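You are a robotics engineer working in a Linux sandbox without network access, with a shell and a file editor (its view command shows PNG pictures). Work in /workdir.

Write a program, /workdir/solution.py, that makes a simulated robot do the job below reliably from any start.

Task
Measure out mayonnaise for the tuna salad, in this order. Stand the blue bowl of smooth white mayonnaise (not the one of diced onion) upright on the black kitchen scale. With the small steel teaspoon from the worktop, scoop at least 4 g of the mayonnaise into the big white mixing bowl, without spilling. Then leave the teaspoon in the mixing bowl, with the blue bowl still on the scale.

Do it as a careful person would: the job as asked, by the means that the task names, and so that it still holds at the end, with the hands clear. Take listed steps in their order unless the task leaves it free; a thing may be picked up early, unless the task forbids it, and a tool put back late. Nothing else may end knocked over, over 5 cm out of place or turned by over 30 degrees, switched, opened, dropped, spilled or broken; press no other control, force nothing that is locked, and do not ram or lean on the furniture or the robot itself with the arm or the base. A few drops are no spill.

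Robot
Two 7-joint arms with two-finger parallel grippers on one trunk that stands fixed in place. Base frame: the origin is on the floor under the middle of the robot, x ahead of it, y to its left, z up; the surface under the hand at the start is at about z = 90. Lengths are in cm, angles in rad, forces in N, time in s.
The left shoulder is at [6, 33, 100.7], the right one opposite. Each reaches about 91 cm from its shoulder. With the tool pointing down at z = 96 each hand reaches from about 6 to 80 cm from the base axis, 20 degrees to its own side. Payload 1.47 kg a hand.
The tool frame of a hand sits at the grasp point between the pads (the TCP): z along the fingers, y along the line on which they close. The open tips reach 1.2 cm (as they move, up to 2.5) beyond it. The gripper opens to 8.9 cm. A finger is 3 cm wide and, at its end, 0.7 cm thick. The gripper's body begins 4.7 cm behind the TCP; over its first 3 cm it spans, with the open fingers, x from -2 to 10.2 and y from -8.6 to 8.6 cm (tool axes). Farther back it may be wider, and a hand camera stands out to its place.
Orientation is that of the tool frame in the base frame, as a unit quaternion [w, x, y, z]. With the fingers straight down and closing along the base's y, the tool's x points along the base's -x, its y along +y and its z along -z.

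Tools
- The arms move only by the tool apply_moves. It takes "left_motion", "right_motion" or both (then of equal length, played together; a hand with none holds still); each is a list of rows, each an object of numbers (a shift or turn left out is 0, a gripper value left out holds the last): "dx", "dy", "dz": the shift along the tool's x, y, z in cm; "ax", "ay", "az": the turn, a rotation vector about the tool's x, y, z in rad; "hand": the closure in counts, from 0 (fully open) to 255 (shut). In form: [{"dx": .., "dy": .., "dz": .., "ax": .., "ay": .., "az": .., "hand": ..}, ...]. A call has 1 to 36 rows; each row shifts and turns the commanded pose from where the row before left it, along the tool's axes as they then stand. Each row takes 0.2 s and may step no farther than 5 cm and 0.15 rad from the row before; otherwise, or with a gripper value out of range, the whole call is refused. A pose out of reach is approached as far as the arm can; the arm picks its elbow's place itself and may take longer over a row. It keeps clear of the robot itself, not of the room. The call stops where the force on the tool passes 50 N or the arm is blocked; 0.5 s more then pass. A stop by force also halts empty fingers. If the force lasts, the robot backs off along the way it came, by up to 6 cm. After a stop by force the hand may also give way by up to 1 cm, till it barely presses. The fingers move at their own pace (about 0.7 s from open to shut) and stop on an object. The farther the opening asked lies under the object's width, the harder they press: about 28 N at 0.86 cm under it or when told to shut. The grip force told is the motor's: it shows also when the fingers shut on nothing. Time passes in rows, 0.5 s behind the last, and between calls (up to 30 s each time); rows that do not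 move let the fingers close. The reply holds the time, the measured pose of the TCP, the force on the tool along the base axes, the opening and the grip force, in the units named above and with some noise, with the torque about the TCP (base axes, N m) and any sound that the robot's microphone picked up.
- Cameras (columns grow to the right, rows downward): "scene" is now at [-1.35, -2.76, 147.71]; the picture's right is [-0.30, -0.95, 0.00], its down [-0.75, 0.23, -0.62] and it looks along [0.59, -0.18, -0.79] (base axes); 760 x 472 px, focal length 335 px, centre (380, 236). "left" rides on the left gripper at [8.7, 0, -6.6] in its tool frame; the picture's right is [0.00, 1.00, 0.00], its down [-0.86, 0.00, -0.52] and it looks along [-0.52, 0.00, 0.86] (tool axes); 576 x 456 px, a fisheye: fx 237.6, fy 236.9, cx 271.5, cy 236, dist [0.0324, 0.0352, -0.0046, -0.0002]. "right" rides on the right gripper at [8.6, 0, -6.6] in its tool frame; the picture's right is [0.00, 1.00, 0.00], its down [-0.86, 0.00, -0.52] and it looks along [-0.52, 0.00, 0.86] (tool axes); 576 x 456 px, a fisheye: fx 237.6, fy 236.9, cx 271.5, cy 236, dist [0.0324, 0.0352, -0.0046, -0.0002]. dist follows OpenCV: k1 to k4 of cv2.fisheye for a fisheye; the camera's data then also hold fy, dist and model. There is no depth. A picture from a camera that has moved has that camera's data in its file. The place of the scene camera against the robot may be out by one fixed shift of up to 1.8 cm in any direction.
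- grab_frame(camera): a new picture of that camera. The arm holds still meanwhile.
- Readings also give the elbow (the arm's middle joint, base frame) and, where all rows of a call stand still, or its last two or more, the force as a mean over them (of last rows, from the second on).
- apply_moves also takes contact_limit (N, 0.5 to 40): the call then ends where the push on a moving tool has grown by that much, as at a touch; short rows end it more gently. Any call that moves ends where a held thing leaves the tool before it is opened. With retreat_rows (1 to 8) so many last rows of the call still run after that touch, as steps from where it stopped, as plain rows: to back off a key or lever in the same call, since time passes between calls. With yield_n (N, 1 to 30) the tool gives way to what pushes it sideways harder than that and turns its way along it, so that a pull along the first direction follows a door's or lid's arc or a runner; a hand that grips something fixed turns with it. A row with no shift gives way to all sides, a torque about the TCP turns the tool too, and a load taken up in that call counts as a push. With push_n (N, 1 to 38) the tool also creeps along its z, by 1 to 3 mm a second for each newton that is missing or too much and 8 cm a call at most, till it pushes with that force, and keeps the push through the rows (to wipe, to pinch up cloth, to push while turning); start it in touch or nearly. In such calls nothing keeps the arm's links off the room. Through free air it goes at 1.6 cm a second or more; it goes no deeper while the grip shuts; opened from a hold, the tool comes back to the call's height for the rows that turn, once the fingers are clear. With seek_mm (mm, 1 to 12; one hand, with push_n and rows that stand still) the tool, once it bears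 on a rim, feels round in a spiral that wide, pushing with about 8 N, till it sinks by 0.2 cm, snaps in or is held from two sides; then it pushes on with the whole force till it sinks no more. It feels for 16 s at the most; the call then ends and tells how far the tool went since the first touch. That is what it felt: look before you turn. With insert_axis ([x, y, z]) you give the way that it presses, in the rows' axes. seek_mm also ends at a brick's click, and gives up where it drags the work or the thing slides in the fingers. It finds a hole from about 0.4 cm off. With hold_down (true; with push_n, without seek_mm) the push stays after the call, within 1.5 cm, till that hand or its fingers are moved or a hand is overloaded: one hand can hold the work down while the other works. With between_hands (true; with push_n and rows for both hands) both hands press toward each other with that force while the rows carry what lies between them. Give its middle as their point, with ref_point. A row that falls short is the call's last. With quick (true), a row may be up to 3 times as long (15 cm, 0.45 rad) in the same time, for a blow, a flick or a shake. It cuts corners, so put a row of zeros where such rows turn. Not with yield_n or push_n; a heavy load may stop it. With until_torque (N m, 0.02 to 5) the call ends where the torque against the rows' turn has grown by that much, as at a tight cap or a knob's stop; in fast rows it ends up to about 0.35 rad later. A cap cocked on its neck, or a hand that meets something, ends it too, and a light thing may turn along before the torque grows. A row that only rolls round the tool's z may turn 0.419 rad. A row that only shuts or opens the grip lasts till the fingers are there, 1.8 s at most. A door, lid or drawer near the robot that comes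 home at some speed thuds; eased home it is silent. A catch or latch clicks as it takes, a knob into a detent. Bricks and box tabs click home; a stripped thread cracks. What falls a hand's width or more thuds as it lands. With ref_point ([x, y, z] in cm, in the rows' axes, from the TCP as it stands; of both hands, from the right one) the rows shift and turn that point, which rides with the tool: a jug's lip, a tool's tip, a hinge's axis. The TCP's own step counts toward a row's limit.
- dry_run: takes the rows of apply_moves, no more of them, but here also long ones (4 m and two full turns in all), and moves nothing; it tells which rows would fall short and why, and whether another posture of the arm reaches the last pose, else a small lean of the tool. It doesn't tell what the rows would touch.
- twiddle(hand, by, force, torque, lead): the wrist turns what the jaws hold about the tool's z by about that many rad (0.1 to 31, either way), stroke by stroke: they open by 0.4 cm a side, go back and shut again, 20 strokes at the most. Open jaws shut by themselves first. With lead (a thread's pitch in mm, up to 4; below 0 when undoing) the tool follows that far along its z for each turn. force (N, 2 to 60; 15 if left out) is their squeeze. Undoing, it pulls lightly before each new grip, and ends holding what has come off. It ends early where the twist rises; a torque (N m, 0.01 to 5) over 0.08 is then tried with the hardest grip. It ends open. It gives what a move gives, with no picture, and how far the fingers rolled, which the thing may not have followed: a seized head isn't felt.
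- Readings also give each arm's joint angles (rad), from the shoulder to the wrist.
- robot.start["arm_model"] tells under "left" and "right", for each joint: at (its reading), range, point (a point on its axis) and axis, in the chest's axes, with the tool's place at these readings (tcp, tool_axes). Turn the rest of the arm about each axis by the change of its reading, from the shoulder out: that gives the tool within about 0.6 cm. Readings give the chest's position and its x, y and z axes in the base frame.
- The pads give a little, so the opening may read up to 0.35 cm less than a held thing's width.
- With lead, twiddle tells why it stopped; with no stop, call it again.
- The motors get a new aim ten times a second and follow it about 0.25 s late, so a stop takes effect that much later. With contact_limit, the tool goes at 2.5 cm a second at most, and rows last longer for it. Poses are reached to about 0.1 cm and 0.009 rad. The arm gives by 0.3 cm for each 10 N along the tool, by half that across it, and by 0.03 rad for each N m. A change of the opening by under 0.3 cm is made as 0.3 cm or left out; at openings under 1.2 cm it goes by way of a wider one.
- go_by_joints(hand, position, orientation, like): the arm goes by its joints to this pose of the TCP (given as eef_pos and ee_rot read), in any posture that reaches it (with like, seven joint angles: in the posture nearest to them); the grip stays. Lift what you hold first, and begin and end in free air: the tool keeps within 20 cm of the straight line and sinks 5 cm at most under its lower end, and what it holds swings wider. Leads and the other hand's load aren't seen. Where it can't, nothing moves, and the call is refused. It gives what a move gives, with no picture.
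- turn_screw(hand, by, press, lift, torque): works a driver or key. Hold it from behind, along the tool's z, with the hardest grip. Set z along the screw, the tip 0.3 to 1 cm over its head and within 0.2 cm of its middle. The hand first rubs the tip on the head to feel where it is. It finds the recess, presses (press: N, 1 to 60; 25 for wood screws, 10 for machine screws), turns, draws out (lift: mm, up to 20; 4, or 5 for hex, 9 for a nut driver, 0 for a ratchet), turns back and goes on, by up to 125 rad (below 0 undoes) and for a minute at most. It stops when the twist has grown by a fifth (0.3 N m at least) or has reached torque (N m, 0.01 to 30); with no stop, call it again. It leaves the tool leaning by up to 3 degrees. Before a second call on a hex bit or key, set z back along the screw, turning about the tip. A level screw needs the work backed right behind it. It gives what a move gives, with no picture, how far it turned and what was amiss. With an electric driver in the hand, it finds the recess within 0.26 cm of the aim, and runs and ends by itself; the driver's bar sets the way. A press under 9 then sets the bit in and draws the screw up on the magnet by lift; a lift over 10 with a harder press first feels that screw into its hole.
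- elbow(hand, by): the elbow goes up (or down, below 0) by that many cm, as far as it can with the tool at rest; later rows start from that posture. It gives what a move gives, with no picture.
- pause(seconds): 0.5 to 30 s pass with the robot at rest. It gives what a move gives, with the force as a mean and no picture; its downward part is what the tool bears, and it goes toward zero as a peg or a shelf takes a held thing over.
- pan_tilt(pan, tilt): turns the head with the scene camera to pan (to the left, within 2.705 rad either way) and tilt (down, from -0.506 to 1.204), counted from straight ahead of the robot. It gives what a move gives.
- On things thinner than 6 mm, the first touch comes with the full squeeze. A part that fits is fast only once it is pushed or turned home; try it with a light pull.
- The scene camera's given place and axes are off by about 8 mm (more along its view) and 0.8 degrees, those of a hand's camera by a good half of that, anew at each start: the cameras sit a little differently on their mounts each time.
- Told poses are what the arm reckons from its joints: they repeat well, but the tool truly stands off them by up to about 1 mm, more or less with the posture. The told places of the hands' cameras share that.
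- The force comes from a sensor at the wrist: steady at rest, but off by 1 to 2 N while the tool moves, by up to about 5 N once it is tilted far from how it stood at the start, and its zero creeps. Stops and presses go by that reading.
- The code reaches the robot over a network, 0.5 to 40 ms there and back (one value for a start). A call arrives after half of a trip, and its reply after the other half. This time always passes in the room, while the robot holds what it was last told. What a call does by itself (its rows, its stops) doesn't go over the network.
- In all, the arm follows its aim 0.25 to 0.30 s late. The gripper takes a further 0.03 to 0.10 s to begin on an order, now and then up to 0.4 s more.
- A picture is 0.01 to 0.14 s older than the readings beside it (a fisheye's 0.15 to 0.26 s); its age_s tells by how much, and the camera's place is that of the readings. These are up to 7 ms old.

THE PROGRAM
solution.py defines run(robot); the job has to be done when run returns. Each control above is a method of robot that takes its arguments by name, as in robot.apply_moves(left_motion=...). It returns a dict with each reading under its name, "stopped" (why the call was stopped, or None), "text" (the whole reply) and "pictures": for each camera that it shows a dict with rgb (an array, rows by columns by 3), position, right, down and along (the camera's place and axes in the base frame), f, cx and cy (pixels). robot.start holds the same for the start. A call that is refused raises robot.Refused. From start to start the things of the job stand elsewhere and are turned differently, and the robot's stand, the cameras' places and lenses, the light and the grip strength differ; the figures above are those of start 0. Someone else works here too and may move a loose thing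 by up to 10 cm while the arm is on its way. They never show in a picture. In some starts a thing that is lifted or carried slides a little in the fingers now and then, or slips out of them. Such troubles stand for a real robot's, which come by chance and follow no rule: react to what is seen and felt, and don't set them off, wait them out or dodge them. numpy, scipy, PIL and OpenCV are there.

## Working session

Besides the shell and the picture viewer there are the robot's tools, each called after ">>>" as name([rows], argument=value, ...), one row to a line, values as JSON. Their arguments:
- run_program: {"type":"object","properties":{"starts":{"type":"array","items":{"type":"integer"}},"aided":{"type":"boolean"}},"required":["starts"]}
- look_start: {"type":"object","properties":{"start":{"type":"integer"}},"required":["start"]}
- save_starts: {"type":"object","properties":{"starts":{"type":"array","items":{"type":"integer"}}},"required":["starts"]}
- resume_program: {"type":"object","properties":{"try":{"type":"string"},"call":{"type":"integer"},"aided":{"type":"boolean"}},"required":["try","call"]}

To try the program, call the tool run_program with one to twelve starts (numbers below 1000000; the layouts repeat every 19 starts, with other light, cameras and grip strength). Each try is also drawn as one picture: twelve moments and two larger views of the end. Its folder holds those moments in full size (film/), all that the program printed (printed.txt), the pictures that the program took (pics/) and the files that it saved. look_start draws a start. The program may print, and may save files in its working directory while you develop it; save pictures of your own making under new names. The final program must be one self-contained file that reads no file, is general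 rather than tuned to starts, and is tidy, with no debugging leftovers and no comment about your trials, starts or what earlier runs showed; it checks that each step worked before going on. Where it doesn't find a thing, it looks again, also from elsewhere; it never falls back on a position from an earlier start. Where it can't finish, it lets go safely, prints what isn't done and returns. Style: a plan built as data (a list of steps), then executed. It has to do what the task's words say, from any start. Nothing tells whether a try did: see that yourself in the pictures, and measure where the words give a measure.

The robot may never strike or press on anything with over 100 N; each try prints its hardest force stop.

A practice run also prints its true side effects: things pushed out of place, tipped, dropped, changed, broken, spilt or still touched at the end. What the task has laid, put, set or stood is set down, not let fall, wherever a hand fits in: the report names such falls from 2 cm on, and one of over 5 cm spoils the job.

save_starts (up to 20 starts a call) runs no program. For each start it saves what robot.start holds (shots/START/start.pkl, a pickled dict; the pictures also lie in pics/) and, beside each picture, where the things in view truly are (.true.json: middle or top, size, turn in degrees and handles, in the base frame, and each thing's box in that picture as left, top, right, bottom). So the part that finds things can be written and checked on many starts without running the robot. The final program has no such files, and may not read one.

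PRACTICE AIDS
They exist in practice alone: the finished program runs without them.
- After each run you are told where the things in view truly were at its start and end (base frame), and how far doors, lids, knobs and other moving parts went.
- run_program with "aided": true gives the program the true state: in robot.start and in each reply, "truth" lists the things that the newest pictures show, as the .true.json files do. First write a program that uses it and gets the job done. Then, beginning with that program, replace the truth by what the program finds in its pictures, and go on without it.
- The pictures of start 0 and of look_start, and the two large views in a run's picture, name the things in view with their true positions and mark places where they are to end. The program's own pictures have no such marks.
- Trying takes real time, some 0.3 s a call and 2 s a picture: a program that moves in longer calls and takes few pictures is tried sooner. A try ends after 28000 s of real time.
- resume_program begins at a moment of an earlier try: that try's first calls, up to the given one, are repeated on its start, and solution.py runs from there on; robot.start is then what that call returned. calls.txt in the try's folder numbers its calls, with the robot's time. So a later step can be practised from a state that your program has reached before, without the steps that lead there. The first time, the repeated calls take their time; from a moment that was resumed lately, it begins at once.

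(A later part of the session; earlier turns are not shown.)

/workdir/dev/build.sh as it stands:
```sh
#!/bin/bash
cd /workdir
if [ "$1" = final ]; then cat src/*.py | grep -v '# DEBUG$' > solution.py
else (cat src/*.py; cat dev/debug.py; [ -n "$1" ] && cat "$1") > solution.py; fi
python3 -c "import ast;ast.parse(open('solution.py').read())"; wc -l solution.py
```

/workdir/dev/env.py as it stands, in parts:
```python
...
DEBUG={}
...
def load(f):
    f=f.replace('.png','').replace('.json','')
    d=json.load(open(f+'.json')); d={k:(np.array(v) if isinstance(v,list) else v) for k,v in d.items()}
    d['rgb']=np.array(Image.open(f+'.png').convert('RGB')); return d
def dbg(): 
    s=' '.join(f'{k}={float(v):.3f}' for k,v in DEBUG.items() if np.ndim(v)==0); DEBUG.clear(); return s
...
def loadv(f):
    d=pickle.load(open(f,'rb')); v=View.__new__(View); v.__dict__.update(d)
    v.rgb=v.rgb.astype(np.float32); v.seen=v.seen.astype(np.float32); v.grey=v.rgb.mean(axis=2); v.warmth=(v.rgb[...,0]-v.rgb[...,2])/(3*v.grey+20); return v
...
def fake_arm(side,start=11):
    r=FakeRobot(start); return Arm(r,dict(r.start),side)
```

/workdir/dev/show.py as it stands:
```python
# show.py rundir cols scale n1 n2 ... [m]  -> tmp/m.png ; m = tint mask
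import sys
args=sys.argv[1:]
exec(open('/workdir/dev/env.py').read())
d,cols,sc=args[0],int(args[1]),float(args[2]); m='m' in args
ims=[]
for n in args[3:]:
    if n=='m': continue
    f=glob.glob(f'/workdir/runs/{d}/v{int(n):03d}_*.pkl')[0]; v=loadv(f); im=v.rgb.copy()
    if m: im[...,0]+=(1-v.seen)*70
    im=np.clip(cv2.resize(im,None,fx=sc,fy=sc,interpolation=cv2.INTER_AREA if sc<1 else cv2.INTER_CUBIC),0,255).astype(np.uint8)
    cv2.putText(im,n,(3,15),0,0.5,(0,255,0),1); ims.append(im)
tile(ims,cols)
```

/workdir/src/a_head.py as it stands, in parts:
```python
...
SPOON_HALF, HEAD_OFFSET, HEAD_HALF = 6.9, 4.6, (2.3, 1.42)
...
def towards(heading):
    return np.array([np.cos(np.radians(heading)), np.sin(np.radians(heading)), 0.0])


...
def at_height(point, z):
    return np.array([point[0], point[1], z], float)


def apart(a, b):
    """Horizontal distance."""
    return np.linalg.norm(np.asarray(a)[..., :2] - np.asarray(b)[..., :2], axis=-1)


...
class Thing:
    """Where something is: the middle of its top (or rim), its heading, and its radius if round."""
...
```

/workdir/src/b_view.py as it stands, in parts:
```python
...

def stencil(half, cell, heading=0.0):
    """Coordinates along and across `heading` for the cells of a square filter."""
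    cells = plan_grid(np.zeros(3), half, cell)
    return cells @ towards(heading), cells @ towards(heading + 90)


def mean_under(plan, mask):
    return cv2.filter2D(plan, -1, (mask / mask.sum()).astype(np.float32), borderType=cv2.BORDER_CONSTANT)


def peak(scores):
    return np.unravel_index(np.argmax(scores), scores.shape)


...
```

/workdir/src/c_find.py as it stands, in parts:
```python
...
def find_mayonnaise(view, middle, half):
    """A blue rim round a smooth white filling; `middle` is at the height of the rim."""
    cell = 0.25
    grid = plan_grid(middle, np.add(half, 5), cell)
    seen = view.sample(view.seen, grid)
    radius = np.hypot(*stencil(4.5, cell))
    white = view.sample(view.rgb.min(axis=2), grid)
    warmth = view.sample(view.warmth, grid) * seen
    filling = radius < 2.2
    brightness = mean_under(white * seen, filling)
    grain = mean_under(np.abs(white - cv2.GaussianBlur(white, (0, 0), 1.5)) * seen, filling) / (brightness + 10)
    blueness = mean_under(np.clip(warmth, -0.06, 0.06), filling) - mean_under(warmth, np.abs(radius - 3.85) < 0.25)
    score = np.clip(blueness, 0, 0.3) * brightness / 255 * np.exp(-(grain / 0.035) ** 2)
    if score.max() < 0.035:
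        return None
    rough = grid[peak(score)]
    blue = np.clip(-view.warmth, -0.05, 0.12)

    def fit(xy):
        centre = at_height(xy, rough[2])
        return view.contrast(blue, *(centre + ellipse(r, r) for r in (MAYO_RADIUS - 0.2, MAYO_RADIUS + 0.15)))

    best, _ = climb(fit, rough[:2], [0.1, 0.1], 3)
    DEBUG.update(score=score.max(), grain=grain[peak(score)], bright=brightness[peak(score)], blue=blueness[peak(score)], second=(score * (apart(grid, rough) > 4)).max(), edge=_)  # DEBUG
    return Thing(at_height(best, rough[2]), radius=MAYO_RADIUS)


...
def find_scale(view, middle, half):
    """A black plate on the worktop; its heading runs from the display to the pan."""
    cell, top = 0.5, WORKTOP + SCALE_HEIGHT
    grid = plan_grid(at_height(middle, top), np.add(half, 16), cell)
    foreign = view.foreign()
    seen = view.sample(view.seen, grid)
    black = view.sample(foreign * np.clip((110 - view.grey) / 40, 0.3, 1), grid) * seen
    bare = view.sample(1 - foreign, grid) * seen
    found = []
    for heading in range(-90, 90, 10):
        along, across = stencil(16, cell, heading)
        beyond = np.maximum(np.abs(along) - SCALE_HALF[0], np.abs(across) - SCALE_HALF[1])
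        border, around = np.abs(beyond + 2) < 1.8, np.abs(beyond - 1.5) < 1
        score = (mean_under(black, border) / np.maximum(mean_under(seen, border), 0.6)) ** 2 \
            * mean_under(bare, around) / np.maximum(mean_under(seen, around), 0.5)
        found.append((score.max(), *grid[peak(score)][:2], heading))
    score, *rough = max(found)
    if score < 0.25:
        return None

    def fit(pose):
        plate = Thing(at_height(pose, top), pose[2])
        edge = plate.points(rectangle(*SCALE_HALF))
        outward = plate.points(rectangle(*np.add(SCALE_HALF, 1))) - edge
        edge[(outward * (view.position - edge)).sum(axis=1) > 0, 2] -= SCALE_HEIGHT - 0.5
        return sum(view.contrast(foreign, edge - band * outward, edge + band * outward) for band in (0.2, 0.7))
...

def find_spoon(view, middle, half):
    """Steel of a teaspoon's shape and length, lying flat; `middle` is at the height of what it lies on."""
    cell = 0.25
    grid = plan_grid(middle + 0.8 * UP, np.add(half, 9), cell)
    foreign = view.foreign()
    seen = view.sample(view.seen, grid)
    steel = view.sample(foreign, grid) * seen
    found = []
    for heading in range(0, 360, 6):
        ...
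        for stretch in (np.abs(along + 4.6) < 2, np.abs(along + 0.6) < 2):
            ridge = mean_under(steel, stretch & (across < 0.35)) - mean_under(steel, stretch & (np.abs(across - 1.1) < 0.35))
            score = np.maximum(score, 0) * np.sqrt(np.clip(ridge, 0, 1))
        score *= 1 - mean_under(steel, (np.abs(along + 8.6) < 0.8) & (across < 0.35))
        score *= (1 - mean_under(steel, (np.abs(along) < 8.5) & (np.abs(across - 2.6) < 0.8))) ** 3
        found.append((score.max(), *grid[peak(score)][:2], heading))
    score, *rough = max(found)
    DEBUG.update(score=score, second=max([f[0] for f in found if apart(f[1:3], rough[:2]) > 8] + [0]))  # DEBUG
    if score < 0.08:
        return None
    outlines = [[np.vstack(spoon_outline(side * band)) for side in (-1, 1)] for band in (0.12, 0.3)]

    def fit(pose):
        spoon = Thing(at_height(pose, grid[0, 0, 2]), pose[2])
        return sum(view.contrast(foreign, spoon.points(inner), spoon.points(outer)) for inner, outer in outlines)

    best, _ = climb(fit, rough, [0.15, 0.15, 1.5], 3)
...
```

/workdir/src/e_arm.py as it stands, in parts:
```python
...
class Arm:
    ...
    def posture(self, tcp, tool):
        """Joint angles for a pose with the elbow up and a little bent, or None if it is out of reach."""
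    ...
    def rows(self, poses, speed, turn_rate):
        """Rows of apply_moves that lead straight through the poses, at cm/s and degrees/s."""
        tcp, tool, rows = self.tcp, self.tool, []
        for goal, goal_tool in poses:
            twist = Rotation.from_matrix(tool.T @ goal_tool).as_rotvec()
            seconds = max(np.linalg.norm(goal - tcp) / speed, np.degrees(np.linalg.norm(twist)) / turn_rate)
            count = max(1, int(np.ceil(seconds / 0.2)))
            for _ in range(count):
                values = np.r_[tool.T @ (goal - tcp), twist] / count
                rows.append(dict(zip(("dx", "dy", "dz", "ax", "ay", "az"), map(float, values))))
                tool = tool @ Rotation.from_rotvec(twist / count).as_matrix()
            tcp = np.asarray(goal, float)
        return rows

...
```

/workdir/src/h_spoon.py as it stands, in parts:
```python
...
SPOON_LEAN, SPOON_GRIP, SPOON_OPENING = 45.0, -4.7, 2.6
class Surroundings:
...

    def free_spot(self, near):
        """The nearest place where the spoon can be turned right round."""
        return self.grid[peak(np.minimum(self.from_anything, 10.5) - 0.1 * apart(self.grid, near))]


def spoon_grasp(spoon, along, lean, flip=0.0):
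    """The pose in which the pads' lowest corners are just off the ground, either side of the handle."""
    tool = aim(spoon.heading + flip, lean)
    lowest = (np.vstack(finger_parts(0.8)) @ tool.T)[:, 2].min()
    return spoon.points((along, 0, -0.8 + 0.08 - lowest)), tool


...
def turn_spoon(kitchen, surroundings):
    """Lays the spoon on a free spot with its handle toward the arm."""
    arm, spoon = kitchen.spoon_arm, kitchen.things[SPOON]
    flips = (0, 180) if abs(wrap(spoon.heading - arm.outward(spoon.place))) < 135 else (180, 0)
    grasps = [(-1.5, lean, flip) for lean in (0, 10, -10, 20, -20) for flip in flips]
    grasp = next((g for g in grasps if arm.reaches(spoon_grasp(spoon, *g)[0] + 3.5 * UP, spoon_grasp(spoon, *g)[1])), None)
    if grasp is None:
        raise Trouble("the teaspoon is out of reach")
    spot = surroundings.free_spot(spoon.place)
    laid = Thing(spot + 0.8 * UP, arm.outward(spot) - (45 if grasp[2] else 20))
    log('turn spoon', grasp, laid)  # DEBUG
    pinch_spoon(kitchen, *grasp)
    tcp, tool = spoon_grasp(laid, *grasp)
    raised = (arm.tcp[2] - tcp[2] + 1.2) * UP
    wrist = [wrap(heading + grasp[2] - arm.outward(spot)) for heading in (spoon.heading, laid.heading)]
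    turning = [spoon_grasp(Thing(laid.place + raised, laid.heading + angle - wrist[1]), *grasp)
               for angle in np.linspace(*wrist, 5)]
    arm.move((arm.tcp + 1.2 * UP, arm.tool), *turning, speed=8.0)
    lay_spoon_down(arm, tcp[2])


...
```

```bash
cd /workdir && cat > tmp/a.py <<'E'
exec(open('dev/env.py').read())
arm=fake_arm('left')
for rel in (-100,-70,-45,-20,0,20,45,70,100):
    row=[]
    for d in range(30,80,4):
        p=arm.shoulder+d*towards(-10); sp=Thing(at_height(p,90.8),-10+rel)
        q=arm.posture(*spoon_grasp(sp,SPOON_GRIP,SPOON_LEAN))
        row.append('   -     ' if q is None else f'{q[3]:.1f}/{q[5]:+.1f} ')
    print(f'{rel:5d}',''.join(row))
print(list(range(30,80,4)))
E
python3 tmp/a.py; python3 - <<'E'
import json,glob
for s in [0,1]+list(range(3,19)):
    T={}
    for c in ('scene','left','right'):
        for o in json.load(open(f'/workdir/shots/{s}/pics/000_{c}.true.json'))['things']: T[o['name']]=o
    g=lambda n:(T[n].get('middle') or T[n].get('top'))[:2] if n in T else None
    print(s,'spoon',g('teaspoon'),T.get('teaspoon',{}).get('turn'),'scale',g('kitchen scale'),'mix',g('mixing bowl'),'mayo',g('mayonnaise bowl'))
print(T['teaspoon'])
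E
```

```text
 -100 2.3/+1.5 2.2/+1.5 2.1/+1.5 2.0/+1.5 1.8/+1.5 1.6/+1.5 1.4/+1.6 1.2/+1.6 0.8/+1.8    -        -        -        -     
  -70 2.7/+1.3 2.6/+1.2 2.5/+1.2 2.4/+1.2 2.3/+1.1 2.1/+1.1 2.0/+1.1 1.8/+1.1 1.7/+1.2 1.5/+1.2 1.2/+1.2 0.9/+1.3    -     
  -45 3.0/+1.1 2.9/+1.0 2.8/+0.9 2.7/+0.8 2.6/+0.8 2.4/+0.8 2.3/+0.7 2.2/+0.7 2.0/+0.7 1.9/+0.7 1.7/+0.8 1.5/+0.8 1.3/+0.8 
  -20    -        -     3.1/+0.3 2.9/+0.3 2.8/+0.3 2.6/+0.3 2.5/+0.3 2.3/+0.3 2.2/+0.3 2.1/+0.3 1.9/+0.3 1.8/+0.3 1.6/+0.3 
    0    -        -        -     3.1/-0.1 3.0/-0.2 2.8/-0.2 2.7/-0.2 2.6/-0.2 2.4/-0.2 2.3/-0.2 2.1/-0.1 1.9/-0.0 1.8/+0.0 
   20    -        -     3.1/+0.3 2.9/+0.3 2.8/+0.3 2.6/+0.3 2.5/+0.2 2.3/+0.3 2.2/+0.3 2.1/+0.3 1.9/+0.3 1.8/+0.3 1.6/+0.3 
   45 3.0/+1.1 2.9/+1.0 2.8/+0.9 2.7/+0.8 2.6/+0.8 2.4/+0.8 2.3/+0.7 2.2/+0.7 2.0/+0.7 1.9/+0.7 1.7/+0.8 1.5/+0.8 1.3/+0.8 
   70 2.7/+1.3 2.6/+1.2 2.5/+1.2 2.4/+1.2 2.3/+1.1 2.1/+1.1 2.0/+1.1 1.8/+1.1 1.7/+1.2 1.5/+1.2 1.2/+1.2 0.9/+1.3    -     
  100 2.3/+1.5 2.2/+1.5 2.1/+1.5 2.0/+1.5 1.8/+1.5 1.6/+1.5 1.4/+1.6 1.2/+1.6 0.8/+1.8    -        -        -        -     
[30, 34, 38, 42, 46, 50, 54, 58, 62, 66, 70, 74, 78]Traceback (most recent call last):
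  File "<stdin>", line 7, in <module>
  File "<stdin>", line 6, in <lambda>
TypeError: 'NoneType' object is not subscriptable
```

```bash
cd /workdir && python3 - <<'E'
import json,glob
for s in [0,1]+list(range(3,19)):
    T={}
    for c in ('scene','left','right'):
        for o in json.load(open(f'/workdir/shots/{s}/pics/000_{c}.true.json'))['things']: T[o['name']]=o
    if s==0: print(T['teaspoon'])
    def g(n):
        if n not in T: return None
        o=T[n]; k=[k for k in o if k.startswith('middle')][0]; return o[k][:2]
    t=T.get('teaspoon',{})
    print(s,'spoon',g('teaspoon'),[v for k,v in t.items() if 'turn' in k or 'yaw' in k],'scale',g('kitchen scale'),'mix',g('mixing bowl'),'mayo',g('mayonnaise bowl'))
E
```

```text
{'name': 'teaspoon', 'centre': [51.2, 20.6, 90.7], 'size': [14.0, 2.9, 1.4], 'yaw': 62.0, 'tilt': 0, 'foot_top_z': [90.0, 91.4], 'handles': [[50.3, 18.9, 90.7]], 'box': [391, 238, 426, 264]}Traceback (most recent call last):
  File "<stdin>", line 11, in <module>
  File "<stdin>", line 9, in g
IndexError: list index out of range
```

```bash
cd /workdir && python3 - <<'E'
import json,glob
for s in [0,1]+list(range(3,19)):
    T={}
    for c in ('scene','left','right'):
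        for o in json.load(open(f'/workdir/shots/{s}/pics/000_{c}.true.json'))['things']: T[o['name']]=o
    g=lambda n: T[n]['centre'][:2] if n in T else None
    print(s,'spoon',g('teaspoon'),T.get('teaspoon',{}).get('yaw'),'scale',g('kitchen scale'),'mix',g('mixing bowl'),'mayo',g('mayonnaise bowl'))
E
```

```text
0 spoon [51.2, 20.6] 62.0 scale [44.0, 1.0] mix [46.0, -23.0] mayo [69.4, -8.5]
1 spoon [39.2, 29.9] -65.0 scale [44.0, 11.0] mix [39.0, -15.5] mayo [69.4, 1.5]
3 spoon [53.0, 23.7] 49.0 scale [49.0, 6.0] mix [51.0, -18.0] mayo [74.4, -3.5]
4 spoon [55.4, 23.8] -138.0 scale [49.0, 6.0] mix [45.1, -25.9] mayo [74.4, -3.5]
5 spoon [56.7, 23.7] 171.0 scale [49.0, 6.0] mix [45.3, -28.4] mayo [74.4, -3.5]
6 spoon [31.9, 27.3] -138.0 scale [39.0, 6.0] mix [43.5, -16.3] mayo [64.4, -3.5]
7 spoon [40.3, 32.1] -89.0 scale [39.0, 11.0] mix [41.0, -13.0] mayo [64.4, 1.5]
8 spoon [41.8, 28.8] 115.0 scale [44.0, 11.0] mix [46.0, -13.0] mayo [69.4, 1.5]
9 spoon [42.0, 29.4] -148.0 scale [44.0, 6.0] mix [48.0, -17.0] mayo [69.4, -3.5]
10 spoon [45.0, 19.8] -91.0 scale [44.0, 1.0] mix [46.0, -23.0] mayo [69.4, -8.5]
11 spoon [40.2, 22.0] -7.0 scale [44.0, 6.0] mix [46.0, -18.0] mayo [69.4, -3.5]
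12 spoon [49.8, 19.8] -19.0 scale [49.0, 6.0] mix [45.0, -16.8] mayo [74.4, -3.5]
13 spoon [49.9, 25.2] -115.0 scale [44.0, 6.0] mix [43.3, -29.5] mayo [69.4, -3.5]
14 spoon [47.7, 21.5] -37.0 scale [49.0, 6.0] mix [45.5, -26.4] mayo [74.4, -3.5]
15 spoon [32.5, 33.2] 3.0 scale [39.0, 11.0] mix [41.0, -13.0] mayo [64.4, 1.5]
16 spoon [41.2, 21.1] 72.0 scale [49.0, 1.0] mix [45.9, -25.5] mayo [74.4, -8.5]
17 spoon [52.1, 20.7] -66.0 scale [54.0, -4.0] mix [49.1, -35.4] mayo [79.4, -13.5]
18 spoon [36.8, 25.0] -138.0 scale [44.0, 6.0] mix [46.0, -18.0] mayo [69.4, -3.5]
```

```bash
cd /workdir && python3 - <<'E'
p='src/c_find.py'; s=open(p).read()
a=s.index("    found = []\n    for heading in range(0, 360, 6):"); b=s.index("    score, *rough = max(found)\n    DEBUG.update(score=score, second=max([f[0]")
s=s[:a]+'''    searched = within(grid, middle, half)
    found = []
    for heading in range(0, 360, 6):
        along, across = stencil(9.5, cell, heading)
        oval = np.hypot((along - HEAD_OFFSET) / HEAD_HALF[0], across / HEAD_HALF[1])
        head = mean_under(steel, oval < 0.9) - mean_under(steel, (np.abs(oval - 1.45) < 0.2) & (along > 2.5))
        neck, handle, beyond = (ridge(steel, np.abs(along - at) < length / 2, across)
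                                for at, length in ((-0.6, 4.0), (-4.6, 4.0), (-8.6, 1.6)))
        beside = mean_under(steel, (np.abs(along - 1) < 6) & (np.abs(np.abs(across) - 2.6) < 0.8))
        score = searched * head * np.sqrt(neck * handle) * (1 - beyond) * (1 - beside) ** 2
        found.append((score.max(), *grid[peak(score)][:2], heading))
'''+s[b:]
s=s.replace('''def find_spoon(''','''def ridge(plan, stretch, across):
    """By how much a thin strip stands out against the ground on both of its sides."""
    left, strip, right = (mean_under(plan, stretch & (np.abs(across - aside) < 0.35)) for aside in (-1.0, 0, 1.0))
    return np.clip(strip - np.maximum(left, right), 0, 1)


def find_spoon(''')
s=s.replace("score = np.clip(blueness, 0, 0.3) * brightness / 255 * np.exp(-(grain / 0.035) ** 2)","score = within(grid, middle, half) * np.clip(blueness, 0, 0.3) * brightness / 255 * np.exp(-(grain / 0.035) ** 2)")
open(p,'w').write(s)
p='src/b_view.py'; s=open(p).read()
s=s.replace('''def stencil(''','''def within(grid, middle, half):
    return (np.abs(grid - middle)[..., :2] <= half).all(axis=-1)


def stencil(''')
open(p,'w').write(s)
E
cat dev/t3.py; python3 dev/t3.py teaspoon | cut -c1-150
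cat > tmp/a.py <<'E'
exec(open('dev/env.py').read())
for n in range(10,18):
    v=loadv(f'runs/009_start11/v{n:03d}_left.pkl')
    print(n,find_spoon(v,np.array([40,22,90.]),14),dbg())
E
python3 tmp/a.py
```

```text
exec(open('dev/env.py').read())
for name,fn,z in [('mayonnaise bowl',find_mayonnaise,94.7),('mixing bowl',find_mixing_bowl,90),('kitchen scale',find_scale,90),('teaspoon',find_spoon,90)]:
    if len(sys.argv)>1 and sys.argv[1] not in name: continue
    print(name)
    for d in sorted(glob.glob('shots/*'),key=lambda s:int(s[6:])):
        s=pickle.load(open(d+'/start.pkl','rb')); T=truths(d)[name]
        t=time.time(); o=fn(View(s['pictures']['scene']),np.array([57,0,z]),(35,60))
        print(' ',d[6:],None if o is None else (np.round(o.place[:2]-T['centre'][:2],1).tolist(),round(wrap(o.heading-T['yaw']))),dbg(),round(time.time()-t,1))
for st,f,c in [(0,'003_start0/pics/011_right',(69.4,-8.5)),(0,'003_start0/pics/013_right',(69.4,-8.5)),(0,'002_start0/pics/008_right',(69.4,-8.5)),(0,'002_start0/pics/003_right',(69.4,-8.5))]:
    o=find_mayonnaise(View(load('runs/'+f),shift_of(st,'right')),np.array([*c,94.7]),12); print(np.round(o.place[:2]-c,2),dbg())
teaspoon
  0 ([1.0, 1.3], -3) score=0.349 second=0.057 4.0
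  1 ([0.4, 2.5], 1) score=0.627 second=0.106 3.9
  3 ([0.2, 2.1], -2) score=0.417 second=0.046 4.1
  4 ([-0.5, 0.2], 2) score=0.238 second=0.031 4.1
  5 ([2.1, 1.9], -2) score=0.185 second=0.070 4.2
  6 ([0.7, 1.2], 2) score=0.390 second=0.080 4.2
  7 ([-0.6, 0.6], 4) score=0.347 second=0.085 4.1
  8 ([2.6, 1.5], -3) score=0.290 second=0.089 4.1
  9 ([1.4, -0.0], 2) score=0.289 second=0.057 4.2
  10 ([-0.7, 0.7], 5) score=0.199 second=0.067 4.2
  11 ([0.9, -0.1], 1) score=0.586 second=0.066 4.2
  12 ([4.6, -0.4], 5) score=0.306 second=0.069 4.1
  13 ([-0.2, 2.9], 3) score=0.350 second=0.058 4.2
  14 ([1.0, 0.5], 4) score=0.396 second=0.071 4.3
  15 ([1.8, 1.0], 1) score=0.609 second=0.169 4.2
  16 ([2.5, 1.4], -3) score=0.369 second=0.046 4.3
  17 ([1.3, 0.7], 4) score=0.309 second=0.079 4.2
  18 ([0.4, 1.1], 0) score=0.334 second=0.060 4.2
[-0.1  -0.15] score=0.119 grain=0.009 bright=191.683 blue=0.168 second=0.000 edge=0.115
[-0.1  -0.12] score=0.114 grain=0.008 bright=194.629 blue=0.157 second=0.000 edge=0.081
[-0.17 -0.05] score=0.040 grain=0.034 bright=153.556 blue=0.170 second=0.000 edge=0.108
[-0.15 -0.03] score=0.144 grain=0.005 bright=211.788 blue=0.177 second=0.001 edge=0.109
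10 Thing(place=array([40.175 , 21.9625, 90.8   ]), heading=np.float64(-6.75), radius=0.0) score=0.740 second=0.010
11 Thing(place=array([40.1375, 22.    , 90.8   ]), heading=np.float64(-7.125), radius=0.0) score=0.286 second=0.063
12 Thing(place=array([40.2125, 22.    , 90.8   ]), heading=np.float64(-7.5), radius=0.0) score=0.722 second=0.002
13 Thing(place=array([40.175 , 21.9625, 90.8   ]), heading=np.float64(-6.75), radius=0.0) score=0.744 second=0.006
14 Thing(place=array([40.125, 21.975, 90.8  ]), heading=np.float64(-6.75), radius=0.0) score=0.297 second=0.064
15 Thing(place=array([40.25  , 21.9625, 90.8   ]), heading=np.float64(-7.5), radius=0.0) score=0.713 second=0.000
16 Thing(place=array([40.175 , 21.9625, 90.8   ]), heading=np.float64(-6.75), radius=0.0) score=0.757 second=0.009
17 Thing(place=array([40.1, 22. , 90.8]), heading=np.float64(-7.125), radius=0.0) score=0.296 second=0.070
```

```bash
cd /workdir && python3 - <<'E'
p='src/c_find.py'; s=open(p).read()
s=s.replace("if score < 0.08:","if score < 0.11:")
open(p,'w').write(s)
p='src/h_spoon.py'; s=open(p).read()
s=s.replace('''    def free_spot(self, near):
        """The nearest place where the spoon can be turned right round."""
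        return self.grid[peak(np.minimum(self.from_anything, 10.5) - 0.1 * apart(self.grid, near))]
''','''    def free_spot(self, near, shoulder):
        """The nearest place in easy reach where the spoon can be turned right round."""
        awkward = np.maximum(np.abs(apart(self.grid, shoulder) - 52) - 7, 0)
        return self.grid[peak(np.minimum(self.from_anything, 10.5) - 0.1 * apart(self.grid, near) - 0.5 * awkward)]
''')
s=s.replace("surroundings.free_spot(spoon.place)","surroundings.free_spot(spoon.place, arm.shoulder)")
s=s.replace("(45 if grasp[2] else 20)","(45 if grasp[2] else 25)")
open(p,'w').write(s)
E
dev/build.sh
```

```text
1164 solution.py
```

>>> run_program(starts=[11])

```text
start 11: the program ran to its end; ended at 161 s after 112 calls; force stops 0; side effects: none; picture: runs/010_start11/film.png
truly, at the start (base frame, cm): mayonnaise bowl middle [69.4, -3.5, 92.3], turned -90.0 degrees; kitchen scale pan top [45.8, 6.0, 91.8], turned -90.0 degrees; teaspoon middle [40.2, 22.0, 90.7], turned -7.0 degrees; mixing bowl middle [46.0, -18.0, 95.0], turned -90.0 degrees; kitchen scale middle [44.0, 6.0, 90.9], turned -90.0 degrees; kitchen scale tare button middle [35.4, 0.5, 91.9], slid to -0.0 (shut 0.0, open 0.2); gherkin piece middle [62.9, 9.1, 92.9], turned -108.0 degrees; gherkin bowl middle [63.5, 9.3, 92.0], turned -90.0 degrees; gherkin piece middle [64.5, 8.1, 92.6], turned -119.0 degrees; anchovy fillet middle [61.5, 0.9, 91.2], turned -91.0 degrees; anchovy fillet middle [62.4, 2.6, 91.4], turned -90.0 degrees; anchovy dish middle [62.9, 1.5, 91.1], turned -90.0 degrees; anchovy fillet middle [62.9, 0.9, 91.2], turned -93.0 degrees; anchovy fillet middle [63.4, 2.8, 91.1], turned -90.0 degrees; anchovy fillet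 middle [63.3, 1.8, 91.3], turned -88.0 degrees; chilli sauce dish middle [69.2, 9.4, 95.7], turned -90.0 degrees
truly, at the end (base frame, cm): mayonnaise bowl middle [45.2, 6.3, 94.1], turned -89.0 degrees; kitchen scale pan top [45.8, 6.0, 91.8], turned -90.0 degrees; teaspoon middle [44.6, -16.6, 93.2], turned -51.0 degrees; mixing bowl middle [46.0, -18.0, 95.0], turned -90.0 degrees
truly, parts that move: kitchen scale tare button slides from 0 (shut) to 2 (open) mm: -0 at the start, -0 to -0 on the way, -0 at the end
Done: by the scale, 8 g went out of the blue bowl in 1 spoonful(s).
```

View /workdir/runs/010_start11/film.png

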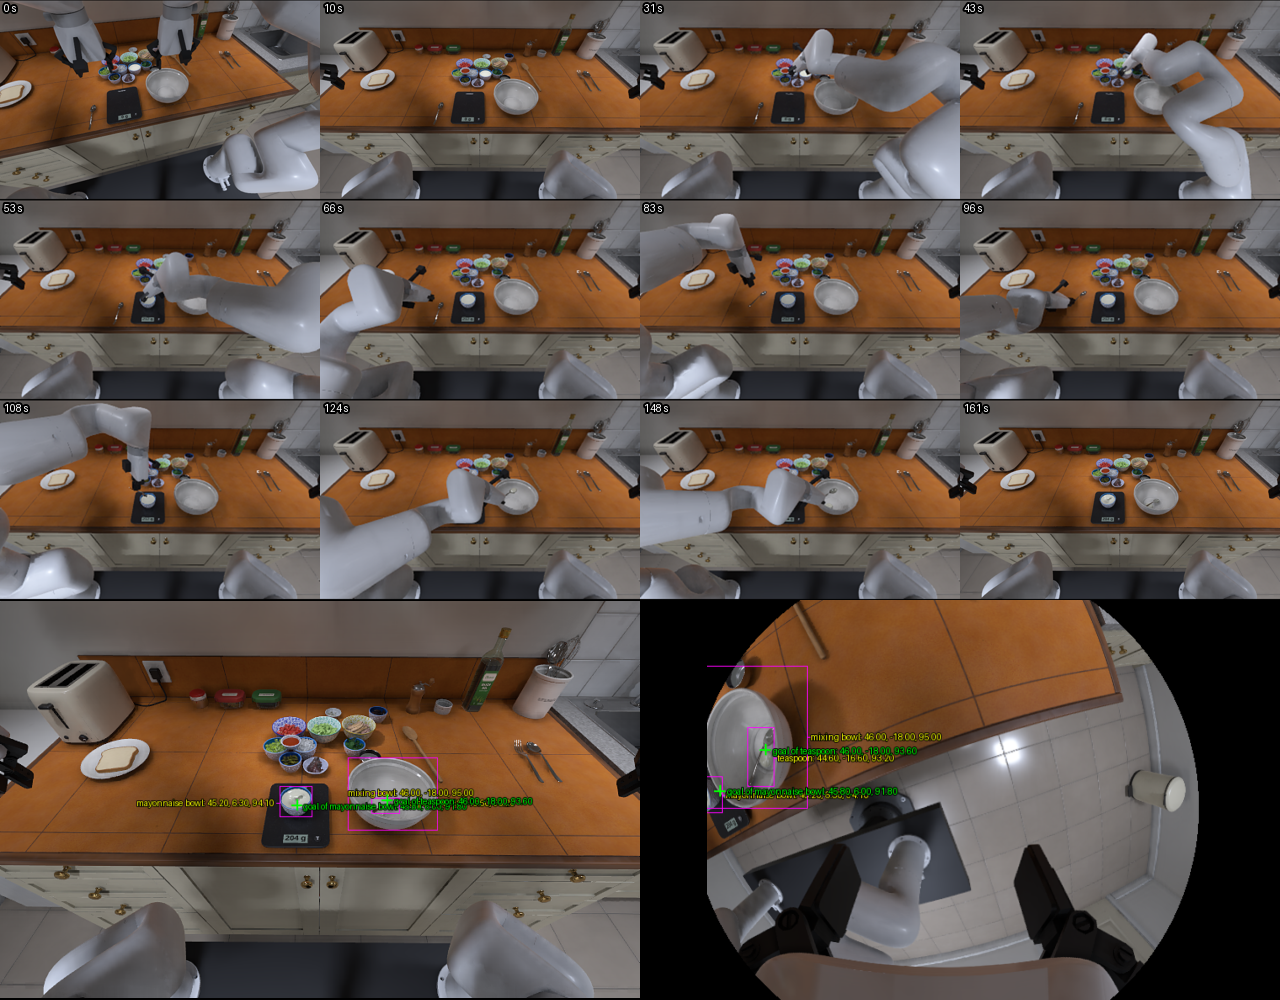

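```bash
cd /workdir; cp -r src src_v1; sed -n '78,$p' runs/010_start11/log.txt | sed 's/apply_moves/am/' | grep -v pause | cut -c1-200
```

```text
66.1 left am [37.81, 23.09, 105.58] F [0.6, -0.1, -0.3] w 2.61 q [-0.23, -1.11, 0.4, 2.75, 0.63, 0.91, -0.48] el [-17.0, 26.0, 118.0]  
68.3 left am [38.67, 22.11, 96.07] F [0.2, -0.1, -0.2] w 2.61 q [-0.49, -0.56, 0.71, 2.45, 0.39, 1.17, -0.14] el [-3.0, 24.0, 128.0]  
  [v011_left]
spot teaspoon <[40.14, 21.98, 90.8] h-6.8 r0.00> score=0.316 second=-0.000
72.1 left am [38.65, 22.16, 92.58] F [-0.3, -0.3, 0.2] w 2.61 q [-0.49, -0.52, 0.75, 2.52, 0.4, 1.06, -0.14] el [-2.0, 25.0, 128.0]  
  [v012_left]
spot teaspoon <[40.1, 21.98, 90.8] h-6.8 r0.00> score=0.444 second=-0.000
74.8 left am [38.65, 22.15, 92.57] F [0.0, -0.2, 0.0] w 0.75 q [-0.49, -0.52, 0.76, 2.52, 0.4, 1.06, -0.13] el [-2.0, 24.0, 128.0]  
77.7 left am [48.99, 25.38, 93.82] F [0.1, -0.3, -0.3] w 0.75 q [-0.61, -0.11, 0.76, 2.22, 0.1, 1.0, -0.53] el [9.0, 30.0, 130.0]  
79.3 left am [48.98, 25.34, 92.54] F [0.6, -0.3, 0.9] w 0.75 q [-0.61, -0.09, 0.77, 2.24, 0.08, 0.96, -0.52] el [9.0, 31.0, 130.0]  
80.5 left am [48.97, 25.34, 92.53] F [0.4, -0.2, 0.2] w 2.64 q [-0.61, -0.09, 0.77, 2.24, 0.08, 0.96, -0.52] el [9.0, 31.0, 130.0]  
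81.8 left am [48.9, 25.44, 96.5] F [0.1, 0.2, -0.1] w 2.64 q [-0.67, -0.16, 0.8, 2.17, 0.14, 1.08, -0.56] el [7.0, 29.0, 130.0]  
83.2 left am [48.94, 25.44, 105.02] F [0.3, -0.2, -0.4] w 2.64 q [-0.65, -0.21, 0.74, 1.96, 0.15, 1.33, -0.58] el [6.0, 29.0, 130.0]  
85.2 left am [45.58, 26.05, 105.6] F [0.7, -0.1, -0.5] w 2.64 q [-0.49, -0.83, 0.56, 2.59, 0.72, 0.77, -0.53] el [-9.0, 22.0, 124.0]  
  [v013_left]
spot teaspoon <[50.22, 24.4, 90.8] h-36.0 r0.00> score=0.607 second=0.009
88.1 left am [45.59, 26.03, 105.61] F [0.8, -0.2, -0.4] w 2.64 q [-0.49, -0.83, 0.56, 2.59, 0.72, 0.77, -0.53] el [-9.0, 22.0, 124.0]  
90.2 left am [46.47, 27.1, 96.35] F [0.7, 0.3, -0.5] w 2.64 q [-0.11, -0.52, 0.16, 2.75, 1.22, 0.5, -1.57] el [-4.0, 31.0, 129.0]  
  [v014_left]
spot teaspoon <[50.15, 24.36, 90.8] h-35.6 r0.00> score=0.690 second=-0.000
93.8 left am [46.32, 27.12, 92.96] F [0.7, 0.1, -0.2] w 2.64 q [-0.06, -0.43, 0.14, 2.76, 1.38, 0.44, -1.74] el [-2.0, 32.0, 130.0]  
  [v015_left]
spot teaspoon <[50.11, 24.4, 90.8] h-35.6 r0.00> score=0.639 second=0.000
96.5 left am [46.31, 27.12, 92.96] F [0.6, 0.2, -0.1] w 0.84 q [-0.06, -0.43, 0.14, 2.76, 1.38, 0.44, -1.74] el [-2.0, 32.0, 130.0]  
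head [4.83, -0.0, 8.29]
  [v016_left]
99.3 left am [46.25, 27.09, 101.44] F [1.1, 0.2, -0.8] w 0.84 q [-0.19, -0.64, 0.18, 2.7, 1.02, 0.64, -1.35] el [-7.0, 30.0, 127.0]  
100.8 left am [36.51, 19.04, 101.36] F [0.5, 0.4, 0.0] w 0.84 q [-0.05, -0.96, 0.16, 2.86, 0.97, 0.92, -1.4] el [-15.0, 31.0, 122.0]  
  [v017_left]
spot blue bowl <[45.0, 6.39, 96.5] h0.0 r4.15> score=0.062 grain=0.031 bright=202.909 blue=0.175 second=0.000 edge=0.078
103.3 left am [39.81, 14.05, 100.8] F [0.9, 0.3, -0.3] w 0.84 q [0.02, -0.74, 0.3, 2.76, 1.12, 0.74, -1.41] el [-10.0, 32.0, 126.0]  
  [v018_left]
spot scale <[43.95, 6.15, 91.8] h-0.4 r0.00> score=0.634 edge=1.322
weight 212 best3=0.981 gap3=0.289
108.0 left am [42.47, 10.33, 108.53] F [-0.3, -0.6, -0.3] w 0.84 q [-0.31, -0.04, 0.88, 1.7, -0.04, 1.62, -0.41] el [9.0, 30.0, 130.0]  
114.8 left am [40.04, 13.86, 100.69] F [1.1, 0.1, -0.4] w 0.84 q [0.04, -0.72, 0.29, 2.75, 1.11, 0.72, -1.4] el [-10.0, 32.0, 126.0]  
117.6 left am [39.84, 14.05, 100.67] F [1.0, 0.3, -0.8] w 0.84 q [0.04, -0.73, 0.28, 2.76, 1.11, 0.73, -1.41] el [-10.0, 32.0, 126.0]  
  [v019_left]
spot scale <[43.95, 6.15, 91.8] h0.0 r0.00> score=0.622 edge=1.308
weight 204 best3=0.965 gap3=0.166
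tipping 2.5 0 1
123.8 left am [38.64, -8.54, 104.89] F [1.1, 0.0, -0.3] w 0.84 q [-0.13, -0.47, 1.02, 2.36, 1.02, 0.38, -0.75] el [-4.0, 27.0, 128.0]  
  [v020_left]
spot mixing bowl <[45.8, -18.05, 100.0] h0.0 r10.90> score=0.731 second=0.099 edge=2.348
130.8 left am [42.04, -12.93, 107.02] F [1.7, 0.4, -0.5] w 0.84 q [0.98, -0.1, -0.08, 2.33, -0.1, 0.0, -3.05] el [8.0, 31.0, 130.0]  
137.3 left am [41.95, -12.83, 107.08] F [1.5, 0.7, -0.8] w 0.84 q [1.24, -0.12, -0.36, 2.33, -0.24, 0.0, -2.94] el [8.0, 32.0, 130.0]  
140.3 left am [42.0, -12.88, 107.08] F [1.2, 0.6, -0.2] w 0.84 q [1.24, -0.11, -0.37, 2.32, -0.24, 0.0, -2.95] el [8.0, 32.0, 130.0]  
  [v021_left]
147.3 left am [38.59, -8.59, 104.86] F [1.2, 0.3, -0.4] w 0.84 q [0.58, -0.27, 0.34, 2.44, 0.3, 0.18, -0.23] el [2.0, 33.0, 130.0]  
  [v022_left]
  [v023_left]
spot mixing bowl <[45.85, -18.05, 100.0] h0.0 r10.90> score=0.720 second=0.104 edge=2.380
151.4 left am [42.62, -14.06, 100.05] F [0.8, 0.1, 0.0] w 0.84 q [0.49, 0.19, 0.45, 1.85, -0.12, 0.8, 0.08] el [14.0, 26.0, 129.0]  
153.3 left am [42.72, -14.08, 98.16] F [0.8, -0.1, 1.0] w 0.84 q [0.5, 0.21, 0.44, 1.88, -0.13, 0.74, 0.09] el [14.0, 26.0, 128.0]  
154.3 left am [42.71, -14.07, 98.03] F [0.7, 0.0, 0.0] w 2.64 q [0.5, 0.21, 0.44, 1.88, -0.13, 0.74, 0.09] el [14.0, 26.0, 128.0]  
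155.7 left am [41.9, -13.03, 101.9] F [0.9, 0.3, 0.3] w 2.64 q [0.48, 0.13, 0.45, 1.87, -0.08, 0.83, 0.06] el [12.0, 27.0, 129.0]  
  [v024_left]
158.4 left am [41.91, -13.05, 113.0] F [0.7, 0.3, -0.5] w 2.64 q [0.48, 0.12, 0.46, 1.56, -0.06, 1.14, 0.04] el [12.0, 27.0, 129.0]  
160.6 left go_by_joints [27.97, 47.99, 120.01] F [0.8, -0.2, 0.1] w 2.64 q [-0.69, -0.81, 0.0, 2.09, 0.09, 1.61, -0.32] el [-7.0, 22.0, 125.0]  
```

```bash
cd /workdir && python3 dev/show.py 010_start11 3 0.85 16 17 18 19 20 21 22 24 12
```

```text
(no output)
```

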